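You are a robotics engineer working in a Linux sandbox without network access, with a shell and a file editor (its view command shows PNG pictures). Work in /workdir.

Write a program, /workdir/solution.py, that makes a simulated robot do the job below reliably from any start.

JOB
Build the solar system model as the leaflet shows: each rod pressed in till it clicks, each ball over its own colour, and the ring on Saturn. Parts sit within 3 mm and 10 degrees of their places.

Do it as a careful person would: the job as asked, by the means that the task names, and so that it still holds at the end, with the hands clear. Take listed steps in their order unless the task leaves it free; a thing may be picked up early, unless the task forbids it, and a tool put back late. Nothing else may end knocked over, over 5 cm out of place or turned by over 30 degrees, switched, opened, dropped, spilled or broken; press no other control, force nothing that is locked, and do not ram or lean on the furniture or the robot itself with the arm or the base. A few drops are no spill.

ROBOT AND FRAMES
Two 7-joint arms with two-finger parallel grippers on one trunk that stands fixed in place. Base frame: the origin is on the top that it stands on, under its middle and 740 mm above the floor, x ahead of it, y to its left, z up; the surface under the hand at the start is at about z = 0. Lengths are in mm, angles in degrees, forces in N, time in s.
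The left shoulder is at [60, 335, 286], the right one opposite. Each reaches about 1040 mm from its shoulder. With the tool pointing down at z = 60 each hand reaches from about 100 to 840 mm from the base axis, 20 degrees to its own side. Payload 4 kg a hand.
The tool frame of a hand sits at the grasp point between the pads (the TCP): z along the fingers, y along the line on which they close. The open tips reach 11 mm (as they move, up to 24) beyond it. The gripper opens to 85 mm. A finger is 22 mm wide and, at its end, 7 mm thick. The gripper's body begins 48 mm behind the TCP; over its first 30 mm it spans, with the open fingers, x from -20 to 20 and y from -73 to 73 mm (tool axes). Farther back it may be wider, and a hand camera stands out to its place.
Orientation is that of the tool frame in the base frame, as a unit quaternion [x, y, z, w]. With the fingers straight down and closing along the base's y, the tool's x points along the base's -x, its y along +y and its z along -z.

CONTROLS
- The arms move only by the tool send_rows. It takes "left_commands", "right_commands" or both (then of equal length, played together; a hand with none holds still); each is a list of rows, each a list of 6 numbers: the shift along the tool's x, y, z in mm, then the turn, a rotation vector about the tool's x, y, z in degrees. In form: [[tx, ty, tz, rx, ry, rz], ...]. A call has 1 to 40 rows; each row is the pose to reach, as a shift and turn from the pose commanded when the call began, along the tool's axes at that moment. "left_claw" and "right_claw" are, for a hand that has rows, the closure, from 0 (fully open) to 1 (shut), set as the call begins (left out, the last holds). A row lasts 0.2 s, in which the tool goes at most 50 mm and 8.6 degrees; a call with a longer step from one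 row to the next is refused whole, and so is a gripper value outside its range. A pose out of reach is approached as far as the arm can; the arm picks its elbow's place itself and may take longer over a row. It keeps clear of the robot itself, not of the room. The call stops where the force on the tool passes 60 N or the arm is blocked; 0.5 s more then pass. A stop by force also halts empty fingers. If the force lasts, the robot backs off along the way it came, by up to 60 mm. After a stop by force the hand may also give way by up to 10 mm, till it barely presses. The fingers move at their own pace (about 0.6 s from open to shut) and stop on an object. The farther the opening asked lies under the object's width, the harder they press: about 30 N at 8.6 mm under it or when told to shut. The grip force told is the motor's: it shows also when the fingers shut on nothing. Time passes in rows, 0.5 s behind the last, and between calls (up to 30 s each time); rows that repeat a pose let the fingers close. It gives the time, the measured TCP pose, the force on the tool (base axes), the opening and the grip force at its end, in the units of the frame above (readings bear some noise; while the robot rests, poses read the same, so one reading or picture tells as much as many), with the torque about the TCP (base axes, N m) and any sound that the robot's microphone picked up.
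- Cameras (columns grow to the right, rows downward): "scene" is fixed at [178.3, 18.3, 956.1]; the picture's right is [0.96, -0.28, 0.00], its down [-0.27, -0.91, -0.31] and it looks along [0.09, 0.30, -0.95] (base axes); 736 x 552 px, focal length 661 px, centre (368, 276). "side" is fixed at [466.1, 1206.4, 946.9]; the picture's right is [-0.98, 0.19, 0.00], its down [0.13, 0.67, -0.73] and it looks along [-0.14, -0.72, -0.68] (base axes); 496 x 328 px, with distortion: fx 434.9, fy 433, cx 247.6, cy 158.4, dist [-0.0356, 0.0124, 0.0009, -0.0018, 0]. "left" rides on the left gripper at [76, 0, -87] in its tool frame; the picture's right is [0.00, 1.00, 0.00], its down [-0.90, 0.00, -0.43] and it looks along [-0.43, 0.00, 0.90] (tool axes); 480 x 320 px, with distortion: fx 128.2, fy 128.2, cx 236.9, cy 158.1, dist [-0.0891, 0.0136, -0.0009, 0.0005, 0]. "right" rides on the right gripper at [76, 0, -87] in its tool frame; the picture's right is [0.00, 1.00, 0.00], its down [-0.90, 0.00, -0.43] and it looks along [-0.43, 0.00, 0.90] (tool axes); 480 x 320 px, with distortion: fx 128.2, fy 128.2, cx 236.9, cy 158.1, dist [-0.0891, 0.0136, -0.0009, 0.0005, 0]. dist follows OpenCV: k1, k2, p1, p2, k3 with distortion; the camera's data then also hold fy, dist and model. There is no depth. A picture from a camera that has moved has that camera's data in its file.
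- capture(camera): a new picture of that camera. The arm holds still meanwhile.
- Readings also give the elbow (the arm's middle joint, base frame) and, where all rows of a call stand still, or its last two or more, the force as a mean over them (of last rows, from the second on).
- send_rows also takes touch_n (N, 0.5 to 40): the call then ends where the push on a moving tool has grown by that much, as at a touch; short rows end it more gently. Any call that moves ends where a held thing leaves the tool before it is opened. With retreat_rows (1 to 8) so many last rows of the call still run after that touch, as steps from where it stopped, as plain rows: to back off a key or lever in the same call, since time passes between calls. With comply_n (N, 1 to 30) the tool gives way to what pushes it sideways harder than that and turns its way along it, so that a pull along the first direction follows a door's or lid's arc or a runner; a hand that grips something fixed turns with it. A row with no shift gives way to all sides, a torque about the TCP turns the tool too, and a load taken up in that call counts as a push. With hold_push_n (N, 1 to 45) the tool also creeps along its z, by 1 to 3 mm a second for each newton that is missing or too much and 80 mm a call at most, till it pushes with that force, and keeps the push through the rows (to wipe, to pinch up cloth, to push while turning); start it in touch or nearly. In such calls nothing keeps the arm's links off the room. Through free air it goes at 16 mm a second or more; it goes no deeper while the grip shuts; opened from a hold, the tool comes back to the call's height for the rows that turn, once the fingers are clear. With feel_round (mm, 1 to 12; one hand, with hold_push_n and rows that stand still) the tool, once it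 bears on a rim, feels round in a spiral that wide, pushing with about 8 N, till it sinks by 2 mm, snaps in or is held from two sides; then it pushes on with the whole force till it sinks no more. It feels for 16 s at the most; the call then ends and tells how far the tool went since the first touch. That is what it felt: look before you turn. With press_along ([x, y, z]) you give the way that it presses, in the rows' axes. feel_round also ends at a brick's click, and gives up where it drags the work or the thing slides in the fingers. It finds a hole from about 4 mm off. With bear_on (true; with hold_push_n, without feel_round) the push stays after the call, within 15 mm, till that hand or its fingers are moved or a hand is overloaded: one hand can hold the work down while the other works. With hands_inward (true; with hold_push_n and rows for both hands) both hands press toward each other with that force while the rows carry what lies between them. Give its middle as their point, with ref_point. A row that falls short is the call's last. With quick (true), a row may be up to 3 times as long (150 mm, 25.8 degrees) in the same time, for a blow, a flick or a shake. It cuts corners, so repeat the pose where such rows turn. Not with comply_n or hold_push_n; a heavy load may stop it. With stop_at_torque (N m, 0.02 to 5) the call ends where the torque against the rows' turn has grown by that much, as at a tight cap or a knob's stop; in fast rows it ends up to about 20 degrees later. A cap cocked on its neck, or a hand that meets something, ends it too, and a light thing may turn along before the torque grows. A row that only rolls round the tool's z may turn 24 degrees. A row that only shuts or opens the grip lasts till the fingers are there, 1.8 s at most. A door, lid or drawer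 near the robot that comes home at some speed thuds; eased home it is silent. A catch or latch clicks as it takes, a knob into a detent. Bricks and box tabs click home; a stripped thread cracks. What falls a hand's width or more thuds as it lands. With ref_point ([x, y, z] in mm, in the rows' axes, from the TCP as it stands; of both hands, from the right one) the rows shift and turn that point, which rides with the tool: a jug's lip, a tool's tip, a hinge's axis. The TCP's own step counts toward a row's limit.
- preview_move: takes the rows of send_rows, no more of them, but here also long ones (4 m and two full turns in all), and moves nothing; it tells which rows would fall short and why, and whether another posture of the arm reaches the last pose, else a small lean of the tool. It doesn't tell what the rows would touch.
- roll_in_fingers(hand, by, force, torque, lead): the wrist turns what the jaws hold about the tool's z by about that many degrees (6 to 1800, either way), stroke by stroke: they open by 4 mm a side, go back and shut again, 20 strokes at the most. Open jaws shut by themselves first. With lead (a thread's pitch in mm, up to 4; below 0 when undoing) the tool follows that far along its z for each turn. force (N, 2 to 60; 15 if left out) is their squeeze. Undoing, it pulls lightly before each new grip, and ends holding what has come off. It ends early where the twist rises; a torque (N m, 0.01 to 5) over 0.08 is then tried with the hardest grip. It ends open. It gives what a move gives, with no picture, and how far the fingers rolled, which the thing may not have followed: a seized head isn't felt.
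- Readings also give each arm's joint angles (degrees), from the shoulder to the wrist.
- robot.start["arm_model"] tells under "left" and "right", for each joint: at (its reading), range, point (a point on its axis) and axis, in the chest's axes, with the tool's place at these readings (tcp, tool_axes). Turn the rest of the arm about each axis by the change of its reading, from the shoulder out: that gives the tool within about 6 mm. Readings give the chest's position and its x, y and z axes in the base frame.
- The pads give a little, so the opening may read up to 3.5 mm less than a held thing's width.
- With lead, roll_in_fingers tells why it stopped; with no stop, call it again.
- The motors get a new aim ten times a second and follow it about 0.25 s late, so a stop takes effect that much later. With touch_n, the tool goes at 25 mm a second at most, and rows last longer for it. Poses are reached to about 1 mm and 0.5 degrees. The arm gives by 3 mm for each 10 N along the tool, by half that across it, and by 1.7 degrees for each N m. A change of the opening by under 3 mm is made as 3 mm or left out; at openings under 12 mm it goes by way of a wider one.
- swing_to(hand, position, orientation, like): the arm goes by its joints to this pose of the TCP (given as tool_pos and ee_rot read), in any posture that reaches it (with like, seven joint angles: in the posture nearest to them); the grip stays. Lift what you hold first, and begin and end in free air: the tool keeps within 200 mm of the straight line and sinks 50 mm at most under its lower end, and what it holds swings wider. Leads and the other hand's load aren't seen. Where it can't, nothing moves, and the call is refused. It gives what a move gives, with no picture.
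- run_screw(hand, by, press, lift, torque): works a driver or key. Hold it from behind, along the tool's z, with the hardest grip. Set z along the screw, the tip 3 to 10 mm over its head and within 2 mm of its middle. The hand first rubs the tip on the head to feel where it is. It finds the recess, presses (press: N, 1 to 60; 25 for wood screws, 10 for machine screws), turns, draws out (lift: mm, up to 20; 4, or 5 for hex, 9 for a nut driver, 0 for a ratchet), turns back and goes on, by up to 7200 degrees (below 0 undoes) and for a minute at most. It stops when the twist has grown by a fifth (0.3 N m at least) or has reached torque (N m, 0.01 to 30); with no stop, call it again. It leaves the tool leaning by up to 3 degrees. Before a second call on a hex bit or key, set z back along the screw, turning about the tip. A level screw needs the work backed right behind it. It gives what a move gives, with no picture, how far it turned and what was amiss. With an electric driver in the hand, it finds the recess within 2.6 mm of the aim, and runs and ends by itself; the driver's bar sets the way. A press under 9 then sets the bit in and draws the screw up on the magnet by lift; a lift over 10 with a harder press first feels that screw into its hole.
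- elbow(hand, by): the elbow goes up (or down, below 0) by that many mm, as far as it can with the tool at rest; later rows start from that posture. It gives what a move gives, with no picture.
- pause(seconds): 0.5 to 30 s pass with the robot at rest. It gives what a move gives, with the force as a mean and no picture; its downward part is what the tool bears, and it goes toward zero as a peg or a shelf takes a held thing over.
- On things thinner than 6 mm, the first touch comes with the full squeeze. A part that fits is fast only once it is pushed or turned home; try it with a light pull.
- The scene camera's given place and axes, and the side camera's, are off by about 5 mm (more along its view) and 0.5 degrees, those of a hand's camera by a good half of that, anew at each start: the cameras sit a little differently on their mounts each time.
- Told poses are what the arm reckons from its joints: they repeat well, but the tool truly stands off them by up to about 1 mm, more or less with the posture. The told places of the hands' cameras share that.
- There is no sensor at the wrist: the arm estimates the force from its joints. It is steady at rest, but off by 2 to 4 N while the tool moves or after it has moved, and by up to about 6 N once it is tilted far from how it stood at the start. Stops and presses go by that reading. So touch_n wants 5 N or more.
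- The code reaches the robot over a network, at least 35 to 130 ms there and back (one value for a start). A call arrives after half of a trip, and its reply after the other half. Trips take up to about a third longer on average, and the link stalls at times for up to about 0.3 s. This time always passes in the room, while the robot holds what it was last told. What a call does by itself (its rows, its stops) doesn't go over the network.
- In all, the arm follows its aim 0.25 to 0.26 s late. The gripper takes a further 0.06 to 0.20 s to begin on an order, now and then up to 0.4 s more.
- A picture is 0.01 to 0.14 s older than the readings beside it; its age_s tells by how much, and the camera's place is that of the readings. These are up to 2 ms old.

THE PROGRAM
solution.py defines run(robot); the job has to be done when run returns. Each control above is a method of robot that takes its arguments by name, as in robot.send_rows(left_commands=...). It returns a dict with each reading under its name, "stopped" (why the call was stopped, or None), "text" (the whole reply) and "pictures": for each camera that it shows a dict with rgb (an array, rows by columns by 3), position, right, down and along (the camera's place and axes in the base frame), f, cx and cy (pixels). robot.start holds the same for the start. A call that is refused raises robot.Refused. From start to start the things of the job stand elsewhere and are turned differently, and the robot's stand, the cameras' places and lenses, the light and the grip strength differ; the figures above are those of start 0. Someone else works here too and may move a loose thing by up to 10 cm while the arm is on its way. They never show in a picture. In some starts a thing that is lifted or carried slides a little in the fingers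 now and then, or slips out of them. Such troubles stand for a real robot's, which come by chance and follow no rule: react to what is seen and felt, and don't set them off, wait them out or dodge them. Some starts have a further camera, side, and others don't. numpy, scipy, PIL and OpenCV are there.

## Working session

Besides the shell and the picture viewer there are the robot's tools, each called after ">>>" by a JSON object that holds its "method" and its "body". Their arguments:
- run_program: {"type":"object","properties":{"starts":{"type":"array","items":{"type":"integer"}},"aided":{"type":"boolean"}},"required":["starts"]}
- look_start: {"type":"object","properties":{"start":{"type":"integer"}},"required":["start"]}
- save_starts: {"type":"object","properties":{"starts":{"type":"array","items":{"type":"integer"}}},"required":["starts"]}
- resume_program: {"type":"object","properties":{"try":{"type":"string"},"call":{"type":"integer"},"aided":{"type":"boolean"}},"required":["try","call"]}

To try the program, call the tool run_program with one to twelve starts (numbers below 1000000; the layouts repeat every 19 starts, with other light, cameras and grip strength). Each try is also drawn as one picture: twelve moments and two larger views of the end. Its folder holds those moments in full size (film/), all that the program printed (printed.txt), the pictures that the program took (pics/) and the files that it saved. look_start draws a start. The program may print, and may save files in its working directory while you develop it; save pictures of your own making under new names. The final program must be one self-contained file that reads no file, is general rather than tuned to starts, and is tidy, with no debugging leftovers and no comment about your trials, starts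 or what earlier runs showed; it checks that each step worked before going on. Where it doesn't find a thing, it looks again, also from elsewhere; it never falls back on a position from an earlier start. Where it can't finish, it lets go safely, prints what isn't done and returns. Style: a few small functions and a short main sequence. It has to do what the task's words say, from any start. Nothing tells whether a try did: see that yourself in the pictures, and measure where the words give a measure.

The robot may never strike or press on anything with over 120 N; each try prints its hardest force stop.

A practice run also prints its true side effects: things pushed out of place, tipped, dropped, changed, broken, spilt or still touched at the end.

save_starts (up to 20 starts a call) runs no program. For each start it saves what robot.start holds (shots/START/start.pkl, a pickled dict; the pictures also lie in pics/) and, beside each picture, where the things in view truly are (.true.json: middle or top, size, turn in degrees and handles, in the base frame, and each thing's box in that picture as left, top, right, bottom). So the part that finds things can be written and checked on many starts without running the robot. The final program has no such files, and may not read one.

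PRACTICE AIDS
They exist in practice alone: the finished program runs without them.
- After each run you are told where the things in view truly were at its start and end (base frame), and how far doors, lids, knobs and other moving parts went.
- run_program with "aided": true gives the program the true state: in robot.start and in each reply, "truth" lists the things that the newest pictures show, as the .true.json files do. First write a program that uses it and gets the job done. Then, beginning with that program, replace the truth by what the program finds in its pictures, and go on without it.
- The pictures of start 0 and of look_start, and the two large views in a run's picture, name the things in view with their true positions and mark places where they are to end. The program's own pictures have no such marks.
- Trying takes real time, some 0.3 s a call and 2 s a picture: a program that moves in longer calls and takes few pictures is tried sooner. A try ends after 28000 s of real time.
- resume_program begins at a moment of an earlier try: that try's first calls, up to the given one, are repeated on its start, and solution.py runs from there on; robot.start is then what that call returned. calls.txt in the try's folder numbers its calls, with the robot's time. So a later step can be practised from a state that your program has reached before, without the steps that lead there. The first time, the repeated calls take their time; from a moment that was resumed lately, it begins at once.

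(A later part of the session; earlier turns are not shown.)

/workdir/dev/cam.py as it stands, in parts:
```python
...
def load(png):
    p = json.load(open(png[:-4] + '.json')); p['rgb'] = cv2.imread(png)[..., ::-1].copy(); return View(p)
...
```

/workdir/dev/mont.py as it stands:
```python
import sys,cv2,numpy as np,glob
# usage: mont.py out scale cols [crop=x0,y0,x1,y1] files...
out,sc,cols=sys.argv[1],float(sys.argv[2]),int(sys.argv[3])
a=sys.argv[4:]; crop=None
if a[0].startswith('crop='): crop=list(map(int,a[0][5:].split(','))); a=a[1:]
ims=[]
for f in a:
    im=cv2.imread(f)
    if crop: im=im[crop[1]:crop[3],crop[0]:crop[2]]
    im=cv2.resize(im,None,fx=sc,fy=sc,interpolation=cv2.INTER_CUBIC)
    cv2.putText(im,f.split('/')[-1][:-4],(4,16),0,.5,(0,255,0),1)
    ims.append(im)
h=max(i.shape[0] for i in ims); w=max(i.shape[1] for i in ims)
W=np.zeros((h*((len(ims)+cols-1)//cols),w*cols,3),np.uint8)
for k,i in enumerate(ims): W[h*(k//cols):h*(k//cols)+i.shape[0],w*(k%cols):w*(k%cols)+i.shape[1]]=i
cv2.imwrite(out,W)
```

```bash
cd /workdir && cat dev/p2_see.py && cat dev/t_scene.py
```

```text
# ---------------------------------------------------------------- seeing

WORK_AREA = np.array([[-150.0, -150.0], [750.0, 750.0]])
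OPPONENT = np.array([[0.33, 0.34, 0.33], [1.0, -1.0, 0.0], [0.6, 0.6, -1.2]])


class View:
    """A picture with its camera. blind holds boxes (eight corners each) that hide what lies behind them."""
    def __init__(self, picture, mount=np.zeros(6), blind=()):
        self.eye = np.array(picture["position"], float)
        self.axes = np.array([picture[k] for k in ("right", "down", "along")], float)
        self.focal = np.array([picture["f"], picture.get("fy", picture["f"])])
        self.centre = np.array([picture["cx"], picture["cy"]])
        self.lens = np.array(picture.get("dist", np.zeros(5)), float)
        moved = self.remounted(mount)
        self.eye, self.axes = moved.eye, moved.axes
        rgb = np.asarray(picture["rgb"], np.float32)[..., :3]
        self.bright = np.percentile(rgb.mean(-1), 85)
        self.image = cv2.resize(rgb, None, fx=2, fy=2, interpolation=cv2.INTER_CUBIC).clip(0, 255)
        hidden = np.zeros(self.image.shape[:2], np.uint8)
        for corners in blind:
            cv2.fillConvexPoly(hidden, cv2.convexHull(np.int32(2 * self.project(corners) + 1)), 1)
        self.image[hidden > 0] = np.nan

    def remounted(self, mount):
        """The same picture from a camera that is shifted and turned by mount, in its own axes."""
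        view = copy.copy(self)
        view.eye = self.eye + mount[:3] @ self.axes
        view.axes = Rotation.from_rotvec(mount[3:], degrees=True).as_matrix() @ self.axes
        return view

    def project(self, points):
        seen = (points - self.eye) @ self.axes.T
        depth = np.maximum(seen[..., 2], 0.3 * np.linalg.norm(seen, axis=-1))
        x, y = seen[..., 0] / depth, seen[..., 1] / depth
        k1, k2, p1, p2, k3 = self.lens
        r2 = x * x + y * y
        gain = 1 + r2 * (k1 + r2 * (k2 + r2 * k3)) + 2 * (p1 * y + p2 * x)
        return np.stack([x * gain + p2 * r2, y * gain + p1 * r2], -1) * self.focal + self.centre

    def colours(self, pixels):
        """Colours at these pixels; NaN where hidden or outside the picture."""
        where = [2 * pixels[..., 1] + 0.5, 2 * pixels[..., 0] + 0.5]
        return np.stack([map_coordinates(self.image[..., k], where, order=1, cval=np.nan) for k in range(3)], -1)

    def traced(self, points, normals):
        pixels = self.project(points)
        return pixels, unit(self.project(points + 0.1 * normals) - pixels)

    def contrast(self, a, b):
        """How much two colours differ, relative to their brightness."""
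        return np.linalg.norm((a - b) @ OPPONENT.T, axis=-1) / (0.5 * (a + b).mean(-1) + 0.3 * self.bright)

    def edges(self, points, normals, reach):
        """The strongest edge within reach pixels across each outline point: pixel, direction and weight."""
        pixels, across = self.traced(points, normals)
        steps = np.arange(-reach - 0.75, reach + 0.76, 0.25)
        profile = self.colours(pixels[:, None] + steps[:, None] * across[:, None])
        slope = np.linalg.norm((profile[:, 4:] - profile[:, :-4]) @ OPPONENT.T, axis=-1)
        visible = np.isfinite(slope).all(1)
        slope, steps, row = np.nan_to_num(slope), steps[2:-2], np.arange(len(pixels))
        peaks = (slope[:, 1:-1] >= slope[:, 2:]) & (slope[:, 1:-1] >= slope[:, :-2])
        best = 1 + (peaks * slope[:, 1:-1] / (1 + (steps[1:-1] / reach) ** 2)).argmax(1)
        before, peak, after = (slope[row, best + k] for k in (-1, 0, 1))
        shift = steps[best] + 0.125 * np.clip((after - before) / (2 * peak - before - after + 1e-6), -1, 1)
        weight = np.clip((peak / self.bright - 0.01) / 0.04, 0, 1) * peaks.any(1)
        return pixels + shift[:, None] * across, across, np.where(visible, weight, np.nan)


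def fit(model, start, spread, reaches=(3, 2, 1.5)):
    """Fits model(values) -> [(view, points, normals)] to the edges in the views.

    Gives the values and, for each outline point, how well an edge supports it (NaN where hidden)."""
    start, spread = np.array(start, float), np.r_[spread, 0.3]
    values = np.r_[start, 0]
    for reach in reaches:
        found = [view.edges(points, normals, reach) for view, points, normals in model(values[:-1])]
        pixels, across, weight = (np.concatenate(each) for each in zip(*found))

        def gaps(v):
            traced = np.concatenate([view.project(points) for view, points, _ in model(v[:-1])])
            return ((traced - pixels) * across).sum(1) + v[-1]

        def misfit(v):
            g = gaps(v)
            soft = np.sign(g) * np.sqrt(np.log1p((g / 0.4) ** 2))
            return np.r_[soft * np.nan_to_num(weight), (v - np.r_[start, 0]) / spread]

        values = least_squares(misfit, values, x_scale=spread, xtol=1e-4).x
    return values[:-1], weight * (np.abs(gaps(values)) < 0.7)


def share(values):
    """The mean along the last axis, in which hidden samples count only where they are most."""
    return np.nansum(values, -1) / np.maximum(np.isfinite(values).sum(-1), 0.5 * values.shape[-1])


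def likeness(view, part, centres):
    """For each centre, from 0 to 1, how much the view looks as if the part were there."""
    logs = np.log(view.colours(view.project(part.body(centres, view.eye))) + 15)
    tone = np.stack([logs[..., 0] - logs[..., 1], logs[..., 1] - logs[..., 2],
                     logs.mean(-1) - np.log(view.bright + 15)], -1)
    slack = np.r_[0.1 + 0.25 * np.abs(part.tone[:2]), 0.45]
    score = share(np.exp(-0.5 * (((tone - part.tone) / slack) ** 2).sum(-1)))
    worth = score > 0.15
    pixels, across = view.traced(*part.outline(centres[worth], view.eye))
    step = view.contrast(view.colours(pixels - 1.3 * across), view.colours(pixels + 1.3 * across))
    score[~worth] = 0
    score[worth] = np.sqrt(score[worth]) * share(np.tanh(step / 0.14) ** 2)
    return score


def grid(area, z, step):
    x, y = np.meshgrid(*(np.arange(low, high + step / 2, step) for low, high in np.transpose(area)))
    return np.stack([x, y, np.full_like(x, z)], -1)


def around(point, reach):
    return np.array([point[:2] - reach, point[:2] + reach])


def best_pattern(maps, offsets, cells, yaws):
    """The pose (x, y, z, yaw) at which score maps over the grid cells, each read at its offset, add up most."""
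    step, best = cells[0, 1, 0] - cells[0, 0, 0], (-np.inf, None)
    maps = [maximum_filter(m, 2).astype(np.float32) for m in maps]
    for yaw in yaws:
        shifts = placed(offsets, [0, 0, 0, yaw])[:, :2] / step
        total = sum(cv2.warpAffine(m, np.c_[np.eye(2), -0.5 - s], m.shape[::-1]) for m, s in zip(maps, shifts))
        if total.max() > best[0]:
            best = total.max(), np.r_[cells.reshape(-1, 3)[total.argmax()], yaw]
    return best[1], best[0] / len(maps)


def spot_disc(view, area=WORK_AREA, yaws=np.arange(0, 360, 2)):
    """Rough pose of the disc, from its pattern of bright rings on a dark ground."""
    cells = grid(area, DISC_TOP, 2)
    level = np.nan_to_num(np.log(view.colours(view.project(cells)).max(-1) + 15), nan=4.0).astype(np.float32)
    radius = 2 * np.hypot(*np.mgrid[-9:10, -9:10])
    hole, ring, ground = (cv2.filter2D(level, -1, np.float32(band / band.sum())) for band in
                          (radius < 3, (radius > 6.5) & (radius < 11), (radius > 13.5) & (radius < 18)))
    ringness = np.clip(np.minimum(ring - hole, ring - ground), 0, 0.4)
    return best_pattern([ringness] * len(SOCKETS), list(SOCKETS.values()), cells, yaws)[0]


def fit_disc(view, rough, lean=0.15):
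    """The disc's exact pose as this view sees it, or None if its sockets are not there."""
    def model(pose):
        return [(view, *joined(zip(*circle(placed(list(SOCKETS.values()), pose), SOCKET_RADIUS, view.eye, 32))))]

    pose, support = fit(model, np.r_[rough[:2], DISC_TOP, rough[3], 0, 0], [5, 5, 3, 3, lean, lean], (3, 2, 2, 1.5))
    return pose if (share(support.reshape(len(SOCKETS), -1)) > 0.55).sum() >= 3 else None


def spot_rack(view, rods):
    """Rough places of the rods in their rack, where each colour has a row; None if no rack shows."""
    cells = grid(WORK_AREA, 0, 2.5)
    maps = [likeness(view, rod, cells + (RACK_FLOOR + rod.foot) * UP) for rod in rods[::3]]
    holes = np.array(list(itertools.product((-1, 0, 1), (-1, 0, 1), (0,)))) * [*RACK_PITCH, 0]
    pose, score = best_pattern([m for m in maps for _ in range(3)], holes, cells, np.arange(0, 360, 3))
    return placed(holes, pose) + [(RACK_FLOOR + rod.foot) * UP for rod in rods], score


def spot(views, part, area, floors, step=2.0, allowed=None):
    """The likeliest place of the part within the area, resting on one of the floors, and its score."""
    cells = np.concatenate([grid(area, floor + part.foot, step).reshape(-1, 3) for floor in floors])
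    if allowed:
        cells = cells[allowed(cells)]
    score = np.mean([likeness(view, part, cells) for view in views], 0)
    return cells[score.argmax()], score.max()


def fit_part(views, part, rough, spread):
    """The part's exact middle, and the share of its outline that edges support."""
    middle, support = fit(lambda p: [(view, *part.outline(p, view.eye, 64)) for view in views], rough, spread)
    return middle, share(support)

import sys,pickle,json,glob,time
exec(open('dev/p1_kit.py').read()+open('dev/p2_see.py').read())
np.set_printoptions(precision=1,suppress=True,linewidth=200)
for i in (map(int,sys.argv[1:]) if sys.argv[1:] else range(19)):
    s=pickle.load(open(f'shots/{i}/start.pkl','rb')); T={t['name']:t for f in glob.glob(f'shots/{i}/pics/*.true.json') for t in json.load(open(f))['things']}
    v=View(s['pictures']['scene']); t0=time.time()
    r=spot_disc(v); d=fit_disc(v,r,.6); t1=time.time()
    tr=np.array(T['orbit disc']['centre']); off=(r if d is None else d)[:2]-tr[:2]
    out=f"{i} disc {d is not None} {off} {(r[3]-T['orbit disc']['yaw']+180)%360-180:.0f}"
    rods=[Rod(p) for p in PLANETS]; P,sc=spot_rack(v,rods); t2=time.time()
    out+=f" rack {P[4,:2]-[452.5,544.4]-off} {np.round(bearing(P[7]-P[1]))} {sc:.2f} |"
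    for p in [Ball(n) for n in PLANETS]+[Ring()]:
        c,sc=spot([v],p,WORK_AREA,[13],2.5,lambda c:np.hypot(*(c[:,:2]-r[:2]).T)>130)
        e=np.linalg.norm(c[:2]-T['planet ring' if p.name=='ring' else p.name]['centre'][:2]-off)
        out+=f" {p.name[:3]} {sc:.2f}"+('' if e<8 else f'!{e:.0f}')
    print(out,f'{t1-t0:.1f} {t2-t1:.1f} {time.time()-t2:.1f}',flush=True)
```

```bash
cd /workdir && cat dev/base.py && cat dev/e6.py && cat dev/cam.py
```

```text
import numpy as np, cv2, pickle, time, copy
from scipy.spatial.transform import Rotation as Rot
from scipy.optimize import least_squares
from scipy.ndimage import map_coordinates
np.set_printoptions(precision=2, suppress=True, linewidth=160)
UP = np.array([0, 0, 1.0])
SOCKETS = dict(sun=(0,0), mercury=(58,248), venus=(65,25), earth=(72,145), mars=(80,322), jupiter=(88,86), saturn=(96,200), uranus=(104,288), neptune=(112,356))
def socket(disc, name):
    r, a = SOCKETS[name]; a = np.radians(a + disc[2])
    return np.array([disc[0] + r * np.cos(a), disc[1] + r * np.sin(a), 24])
def tool_axes(yaw, tilt):
    return Rot.from_euler('ZYX', [yaw, -tilt, 180], degrees=True).as_matrix()
LOG = []
class Hand:
    def __init__(s, robot, name):
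        s.robot, s.name = robot, name
        s.mount = np.zeros(6)
        s.read(robot.start); s.cp, s.cR = s.pos, s.R; s.yaw = 180; s.angles()
    def read(s, r):
        n = s.name
        s.last = r
        s.pos = np.array(r[n + '_tool_pos'], float); s.R = Rot.from_quat(r[n + '_ee_rot']).as_matrix()
        s.force = np.array(r[n + '_ft_force'], float); s.opening = r[n + '_opening']
        s.q = np.array(r[n + '_joint angles'], float)
        return r
    def angles(s):
        y = np.degrees(np.arctan2(s.cR[0, 1], -s.cR[1, 1]))
        s.yaw += (y - s.yaw + 180) % 360 - 180
        s.tilt = np.degrees(np.arctan2(s.cR[2, 0], -s.cR[2, 2]))
    def row(s, p):
        return list(map(float, np.r_[(p[:3] - s.cp) @ s.cR, Rot.from_matrix(s.cR.T @ tool_axes(p[3], p[4])).as_rotvec(degrees=True)]))
    def send(s, rows, claw=None, **kw):
        a = {s.name + '_commands': rows}
        if claw is not None: a[s.name + '_claw'] = float(claw)
        return s.read(s.robot.send_rows(**a, **kw))
    def go(s, pos, yaw=None, tilt=None, claw=None, step=42, hold=0, **kw):
        a = np.r_[s.cp, s.yaw, s.tilt]; b = np.r_[pos, s.yaw if yaw is None else yaw, s.tilt if tilt is None else tilt]
        d = b - a
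        n = int(max(1, np.ceil(np.linalg.norm(d[:3]) / step), np.ceil(np.linalg.norm(d[3:]) / 8)))
        s.goal = b; s.yaw = b[3]
        r = s.send([s.row(a + d * min(k, n) / n) for k in range(1, n + 1 + hold)], claw, **kw)
        s.cp, s.cR = b[:3], tool_axes(*b[3:])
        if r['stopped']:
            u = d[:3] / (np.linalg.norm(d[:3]) + 1e-9); s.cp = a[:3] + u * ((s.pos - a[:3]) @ u)
        if np.linalg.norm(s.force) < 4 and (np.linalg.norm(s.pos - s.cp) > 2.5 or np.abs(s.R - s.cR).max() > .025):
            print('RESYNC'); s.cp, s.cR = s.pos, s.R
        s.angles()
        return r
    def grip(s, opening):
        return s.send([[0.] * 6] * 4, claw=np.clip(1 - opening / 85, 0, 1))
    def show(s, tag=''):
        extra = [l for l in s.last['text'].split('\n') if not l.startswith(('left_', 'right_', 'chest', 't:', 'left joints', 'right joints'))]
        print(tag, s.name[0], s.last['t'], s.pos, 'e', s.pos - s.goal[:3], 'F', s.force, 'o', s.opening, s.last[s.name + '_grip_force'], 'q', s.q.round().astype(int), *[e[:50] for e in extra])
    def look(s, tag=''):
        r = s.robot.capture(camera=s.name)
        LOG.append(dict(tag=tag, hand=s.name, pos=s.pos, R=s.R, opening=s.opening, pic=r['pictures'][s.name], truth=r.get('truth')))
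        s.truth = r.get('truth')
        return View(r['pictures'][s.name])
class View:
    def __init__(s, p):
        s.rgb = p['rgb']; s.pos = np.array(p['position'], float)
        s.R = np.array([p['right'], p['down'], p['along']], float)
        s.f = np.array([p['f'], p.get('fy', p['f'])]); s.c = np.array([p['cx'], p['cy']])
        s.dist = np.array(p.get('dist', [0] * 5), float)
    def fixed(s, m):
        w = copy.copy(s); w.pos = s.pos + m[:3] @ s.R; w.R = Rot.from_rotvec(m[3:6], degrees=True).as_matrix() @ s.R
        return w
    def project(s, P):
        q = (np.asarray(P, float) - s.pos) @ s.R.T
        x, y = q[..., 0] / q[..., 2], q[..., 1] / q[..., 2]
        k1, k2, p1, p2, k3 = s.dist
        r2 = x * x + y * y; g = 1 + r2 * (k1 + r2 * (k2 + r2 * k3))
        return np.stack([x * g + 2 * p1 * x * y + p2 * (r2 + 2 * x * x), y * g + p1 * (r2 + 2 * y * y) + 2 * p2 * x * y], -1) * s.f + s.c
def sample(v,uv):
    return np.stack([map_coordinates(v.rgb[...,k].astype(float),[uv[...,1],uv[...,0]],order=3,mode='nearest') for k in range(3)],-1)
def fit_ring(v,c):
    a=np.linspace(0,2*np.pi,48,endpoint=False); n=np.c_[np.cos(a),np.sin(a)]
    c=np.array(c[:2],float); r=12
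    for w in (5,3,2.5):
        t=np.arange(-w,w+.01,.25)
        P=c+n[:,None]*(r+t)[None,:,None]
        S=sample(v,v.project(np.concatenate([P,np.full(P.shape[:2]+(1,),24.)],-1)))
        g=-np.gradient(S.sum(-1),axis=1)
        k=np.clip(g.argmax(1),1,len(t)-2); i=np.arange(48)
        d=(g[i,k-1]-g[i,k+1])/(2*(g[i,k-1]-2*g[i,k]+g[i,k+1])-1e-9)
        e=t[k]+.25*np.clip(d,-1,1)
        A=np.c_[n,np.ones(48)]
        s=least_squares(lambda p:A@p-e,np.zeros(3),loss='cauchy',f_scale=.25)
        c=c+s.x[:2]; r+=s.x[2]
    return np.r_[c,24],r,np.mean(abs(s.fun)<.4)
def calibrate(views, disc):
    obs=[]
    for v in views:
        for n in SOCKETS:
            c,r,q=fit_ring(v,socket(disc,n))
            if q>.65 and abs(r-11.8)<.7: obs.append((v,n,v.project(c)))
    s=least_squares(lambda p:np.r_[np.concatenate([v.fixed(p).project(socket(p[6:],n))-uv for v,n,uv in obs]),p[:3]*.02,p[3:6]*.2],np.r_[np.zeros(6),disc],loss='soft_l1',f_scale=.2)
    print('calib',s.x,np.std(s.fun),len(obs))
    return s.x[:6],s.x[6:]
def snap(robot, cam, tag=''):
    r = robot.capture(camera=cam); LOG.append(dict(tag=tag, hand=cam, pic=r['pictures'][cam], truth=r.get('truth'))); return r
def dump():
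    pickle.dump(LOG, open('log.pkl', 'wb'))
def rack(i, j):
    return np.array([452.5, 544.4, 6]) + (i - 1) * 60 * np.array([.7071, -.7071, 0]) + (j - 1) * 50 * np.array([.7071, .7071, 0])
def tr(h, *names):
    h.look(); print([(t['name'], t['centre'], t['foot_top_z'], t['tilt']) for t in h.truth if any(n in t['name'] for n in names)])
def run(robot):
    L, R = Hand(robot, 'left'), Hand(robot, 'right')
    L.yaw = 45; R.yaw = 45; L.angles(); R.angles()
    c = np.array([409.23, 312.3, 118.49])
    R.go(c + [0, 0, 4], 60, 30)
    for k in range(4, 26, 2):
        R.go(c - [0, 0, k], hold=2); R.show('in')
        if R.force[2] > 16: break
    tr(R, 'earth')
    R.go(R.pos, hold=1); R.grip(45); tr(R, 'earth'); R.go(c + [0, 0, 60]); tr(R, 'earth', 'medium')
    y, t = 100, 30
    b = np.array([55, 98, 29]); off = np.array([0, 0, 14]); p = b - tool_axes(y, t) @ off
    R.go([200, 100, 200], y, t, claw=.25)
    R.go([*p[:2], 160]); R.go(p + [0, 0, 40]); R.look('over'); R.go(p, step=15); R.show(); R.look('at')
    L.go([562, 435, 200], 0, 0, claw=0); L.go([562, 435, 60], 0, 0); L.look('ring'); L.go([530, 435, 40], 0, -30); L.look('ring'); L.go([562, 435, 200], 0, 0)
    R.grip(0); R.show('grip'); R.go([*p[:2], 160]); R.look('lifted')
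    R.go([300, 250, 200], 60, 50); R.show(); L.go([380, 390, 150], -120, 70); L.show(); L.look('saturn')
    dump()
import numpy as np, cv2, json, pickle
from scipy.spatial.transform import Rotation as Rot
np.set_printoptions(precision=2, suppress=True, linewidth=160)
class View:
    def __init__(s, p):
        s.rgb = p['rgb']; s.pos = np.array(p['position'], float)
        s.R = np.array([p['right'], p['down'], p['along']], float)
        s.f = np.array([p['f'], p.get('fy', p['f'])]); s.c = np.array([p['cx'], p['cy']])
        s.dist = np.array(p.get('dist', [0] * 5), float)
    def project(s, P):
        q = (np.asarray(P, float) - s.pos) @ s.R.T
        x, y = q[..., 0] / q[..., 2], q[..., 1] / q[..., 2]
        k1, k2, p1, p2, k3 = s.dist
        r2 = x * x + y * y; g = 1 + r2 * (k1 + r2 * (k2 + r2 * k3))
        return np.stack([x * g + 2 * p1 * x * y + p2 * (r2 + 2 * x * x), y * g + p1 * (r2 + 2 * y * y) + 2 * p2 * x * y], -1) * s.f + s.c
    def ray(s, uv):
        K = np.array([[s.f[0], 0, s.c[0]], [0, s.f[1], s.c[1]], [0, 0, 1]])
        n = cv2.undistortPointsIter(np.array(uv, float).reshape(-1, 1, 2), K, s.dist, None, None, (3, 50, 1e-9)).reshape(-1, 2)
        d = np.c_[n, np.ones(len(n))] @ s.R
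        return d / np.linalg.norm(d, axis=1, keepdims=True)
    def plane(s, uv, z):
        d = s.ray(uv); return s.pos + d * ((z - s.pos[2]) / d[:, 2:])
    def ortho(s, x0, x1, y0, y1, z, mm):
        X, Y = np.meshgrid(np.arange(x0, x1, mm), np.arange(y1, y0, -mm))
        uv = s.project(np.stack([X, Y, X * 0 + z], -1)).astype(np.float32)
        return cv2.remap(s.rgb, uv[..., 0], uv[..., 1], cv2.INTER_CUBIC)
def load(png):
    p = json.load(open(png[:-4] + '.json')); p['rgb'] = cv2.imread(png)[..., ::-1].copy(); return View(p)
def tri(obs):
    A = np.zeros((3, 3)); b = np.zeros(3)
    for v, uv in obs:
        d = v.ray([uv])[0]; M = np.eye(3) - np.outer(d, d); A += M; b += M @ v.pos
    return np.linalg.solve(A, b)
```

View /workdir/start0/pics/000_scene.png

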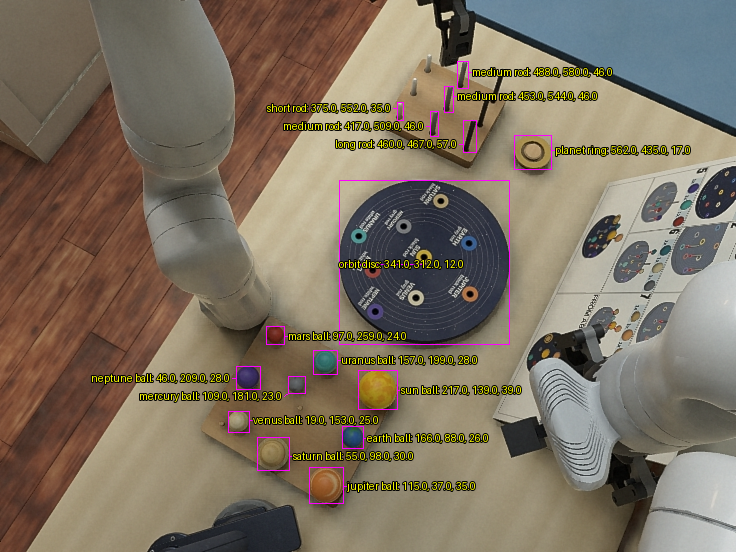

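```bash
cd /workdir && ls runs/*/ | head -80; python3 - <<'E'
import pickle,numpy as np
np.set_printoptions(precision=1,suppress=True)
for r in ['003','006','007']:
    L=pickle.load(open(f'runs/{r}_start0/log.pkl','rb'))
    for i,l in enumerate(L):
        print(r,i,l['tag'],l['hand'],l.get('pos'),l.get('opening'),None if l.get('truth') is None else len(l['truth']))
E
cat runs/007_start0/calls.txt | head -50; ls runs/007_start0/pics
```

```text
runs/002_start0/:
calls.txt
film
film.png
log.pkl
pics
printed.txt
solution.py

runs/003_start0/:
calls.txt
film
film.png
log.pkl
pics
printed.txt
solution.py

runs/004_start0/:
calls.txt
film
film.png
pics
printed.txt
solution.py

runs/005_start0/:
calls.txt
film
film.png
printed.txt
solution.py

runs/006_start0/:
calls.txt
film
film.png
log.pkl
pics
printed.txt
solution.py

runs/007_start0/:
calls.txt
film
film.png
log.pkl
pics
printed.txt
solution.py
003 0 cal left [360.8 311.1 129.8] 85.3 16
003 1 cal left [361.1 313.1 129.9] 85.3 16
003 2 cal left [361.3 311.7 130.4] 85.3 16
003 3 cal left [361.  312.5 130.1] 85.3 16
003 4 over rod left [417.7 509.5 121.6] 29.9 16
003 5 at rod left [416.9 508.6  91.7] 29.9 16
003 6 gripped left [416.9 508.6  91.7] 7.9 16
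003 7 hover left [413.1 314.1 118.1] 7.9 16
003 8 side right [302.6 203.   69.9] 85.3 16
003 9 side right [302.6 203.   69.9] 85.3 16
003 10 in left [413.4 313.9  85.6] 7.9 16
003 11 done left [412.8 312.8 117.5] 29.5 16
003 12 side right [302.6 203.   69.9] 85.3 16
006 0 cal right [319.7 270.3 139.4] 85.3 16
006 1 cal right [319.8 270.6 139.7] 85.3 16
006 2 cal right [320.1 270.6 140.2] 85.3 16
006 3 cal right [320.5 270.4 140.1] 85.3 16
006 4 over right [164.1  82.5  81.6] 47.2 16
006 5 at right [163.6  82.9  41.7] 47.2 16
006 6 grip right [163.6  83.   41.8] 29.5 16
006 7 lifted right [163.8  83.4 160.3] 29.5 16
006 8 hover right [409.8 312.5 160.2] 29.5 16
006 9 hover right [415.7 312.6 122.3] 29.5 16
007 0  right [409.8 313.6 101.6] 29.5 16
007 1  right [409.9 313.5  99.9] 44.6 16
007 2  right [409.5 311.7 177.2] 44.6 16
007 3 over right [54.5 91.9 80.6] 64.1 16
007 4 at right [54.6 92.  40.5] 64.1 16
007 5 ring left [561.7 434.3  59.6] 85.3 16
007 6 ring left [530.2 434.4  40.2] 85.3 16
007 7 lifted right [ 55.5  92.1 158.8] 43.6 16
007 8 saturn left [379.4 390.7 150. ] 85.3 16
1 3.6 s send_rows
2 5.9 s send_rows
3 6.0 s capture
4 9.8 s send_rows
5 9.8 s capture
6 13.2 s send_rows
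7 13.2 s capture
8 16.6 s send_rows
9 16.6 s capture
10 19.6 s send_rows
11 20.5 s send_rows
12 21.5 s send_rows
13 22.4 s send_rows
14 23.4 s send_rows
15 23.4 s capture
16 24.2 s send_rows
17 25.1 s send_rows
18 26.1 s send_rows
19 27.1 s send_rows
20 27.1 s capture
21 28.9 s send_rows
22 28.9 s capture
23 30.3 s send_rows
24 31.6 s send_rows
25 33.9 s send_rows
26 35.8 s send_rows
27 36.8 s send_rows
28 37.7 s send_rows
29 38.7 s send_rows
30 39.4 s send_rows
31 40.4 s send_rows
32 43.4 s send_rows
33 44.1 s send_rows
34 45.0 s send_rows
35 46.0 s send_rows
36 47.9 s send_rows
37 48.7 s send_rows
38 49.4 s send_rows
39 50.4 s send_rows
40 53.3 s send_rows
41 54.1 s send_rows
42 55.0 s send_rows
43 55.9 s send_rows
44 57.9 s send_rows
45 58.6 s send_rows
46 59.4 s send_rows
47 60.4 s send_rows
48 62.6 s send_rows
49 63.4 s send_rows
50 64.2 s send_rows
187_right.json
187_right.png
190_right.json
190_right.png
192_right.json
192_right.png
196_right.json
196_right.png
198_right.json
198_right.png
202_left.json
202_left.png
204_left.json
204_left.png
208_right.json
208_right.png
212_left.json
212_left.png
```

```bash
cd /workdir && python3 - <<'E'
import json
print(json.dumps(json.load(open('shots/0/pics/000_scene.true.json')))[:5000])
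E
ls shots/0/pics
```

```text
{"time_s": 0.0, "things": [{"name": "orbit disc", "centre": [341.0, 312.0, 12.0], "size": [256.0, 256.0, 24.0], "yaw": -143.0, "tilt": 0, "foot_top_z": [0.0, 24.0], "box": [339, 180, 509, 344]}, {"name": "sun ball", "centre": [217.0, 139.0, 39.0], "size": [54.0, 54.0, 53.0], "yaw": -135.0, "tilt": 0, "foot_top_z": [12.0, 65.0], "box": [358, 370, 397, 409]}, {"name": "mercury ball", "centre": [109.0, 181.0, 23.0], "size": [24.0, 24.0, 22.0], "yaw": -119.0, "tilt": 0, "foot_top_z": [12.0, 34.0], "box": [288, 376, 305, 393]}, {"name": "venus ball", "centre": [19.0, 153.0, 25.0], "size": [28.0, 28.0, 27.0], "yaw": -133.0, "tilt": 0, "foot_top_z": [12.0, 39.0], "box": [228, 411, 249, 432]}, {"name": "earth ball", "centre": [166.0, 88.0, 26.0], "size": [30.0, 30.0, 29.0], "yaw": -135.0, "tilt": 0, "foot_top_z": [12.0, 41.0], "box": [342, 426, 363, 448]}, {"name": "mars ball", "centre": [97.0, 259.0, 24.0], "size": [26.0, 26.0, 24.0], "yaw": -144.0, "tilt": 0, "foot_top_z": [12.0, 37.0], "box": [266, 326, 284, 344]}, {"name": "jupiter ball", "centre": [115.0, 37.0, 35.0], "size": [46.0, 46.0, 45.0], "yaw": -135.0, "tilt": 0, "foot_top_z": [12.0, 57.0], "box": [309, 467, 343, 503]}, {"name": "saturn ball", "centre": [55.0, 98.0, 30.0], "size": [44.0, 44.0, 35.0], "yaw": -135.0, "tilt": 0, "foot_top_z": [12.0, 47.0], "box": [257, 437, 289, 470]}, {"name": "uranus ball", "centre": [157.0, 199.0, 28.0], "size": [34.0, 34.0, 33.0], "yaw": -135.0, "tilt": 0, "foot_top_z": [12.0, 45.0], "box": [313, 350, 337, 374]}, {"name": "neptune ball", "centre": [46.0, 209.0, 28.0], "size": [33.0, 33.0, 32.0], "yaw": -135.0, "tilt": 0, "foot_top_z": [12.0, 44.0], "box": [236, 366, 260, 389]}, {"name": "planet ring", "centre": [562.0, 435.0, 17.0], "size": [58.0, 58.0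, 5.0], "yaw": 135.0, "tilt": 0, "foot_top_z": [14.0, 19.0], "box": [514, 135, 551, 169]}, {"name": "long rod", "centre": [460.0, 467.0, 57.0], "size": [8.0, 8.0, 102.0], "yaw": 135.0, "tilt": 0, "foot_top_z": [6.0, 108.0], "box": [463, 120, 476, 152]}, {"name": "medium rod", "centre": [417.0, 509.0, 46.0], "size": [8.0, 8.0, 80.0], "yaw": 135.0, "tilt": 0, "foot_top_z": [6.0, 86.0], "box": [430, 111, 438, 136]}, {"name": "medium rod", "centre": [453.0, 544.0, 46.0], "size": [8.0, 8.0, 80.0], "yaw": 135.0, "tilt": 0, "foot_top_z": [6.0, 86.0], "box": [444, 86, 453, 112]}, {"name": "medium rod", "centre": [488.0, 580.0, 46.0], "size": [8.0, 8.0, 80.0], "yaw": 135.0, "tilt": 0, "foot_top_z": [6.0, 86.0], "box": [457, 61, 468, 88]}, {"name": "short rod", "centre": [375.0, 552.0, 35.0], "size": [8.0, 8.0, 58.0], "yaw": 135.0, "tilt": 0, "foot_top_z": [6.0, 64.0], "box": [397, 102, 403, 120]}]}
000_left.json
000_left.png
000_left.true.json
000_right.json
000_right.png
000_right.true.json
000_scene.json
000_scene.png
000_scene.true.json
000_side.json
000_side.png
000_side.true.json
```

```bash
cd /workdir && python3 dev/mont.py tmp/m1.png 1.5 3 runs/003_start0/pics/*left.png 2>&1 | tail -2; python3 dev/mont.py tmp/m2.png 1.5 3 runs/007_start0/pics/*.png; ls runs/003_start0/pics runs/006_start0/pics
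```

```text
runs/003_start0/pics:
000_left.json
000_left.png
000_right.json
000_right.png
000_scene.json
000_scene.png
000_side.json
000_side.png
004_left.json
004_left.png
006_left.json
006_left.png
009_left.json
009_left.png
011_left.json
011_left.png
018_left.json
018_left.png
024_left.json
024_left.png
026_left.json
026_left.png
036_left.json
036_left.png
039_right.json
039_right.png
062_right.json
062_right.png
063_left.json
063_left.png
068_left.json
068_left.png
069_right.json
069_right.png

runs/006_start0/pics:
115_right.json
115_right.png
118_right.json
118_right.png
120_right.json
120_right.png
122_right.json
122_right.png
126_right.json
126_right.png
128_right.json
128_right.png
130_right.json
130_right.png
133_right.json
133_right.png
136_right.json
136_right.png
171_right.json
171_right.png
```

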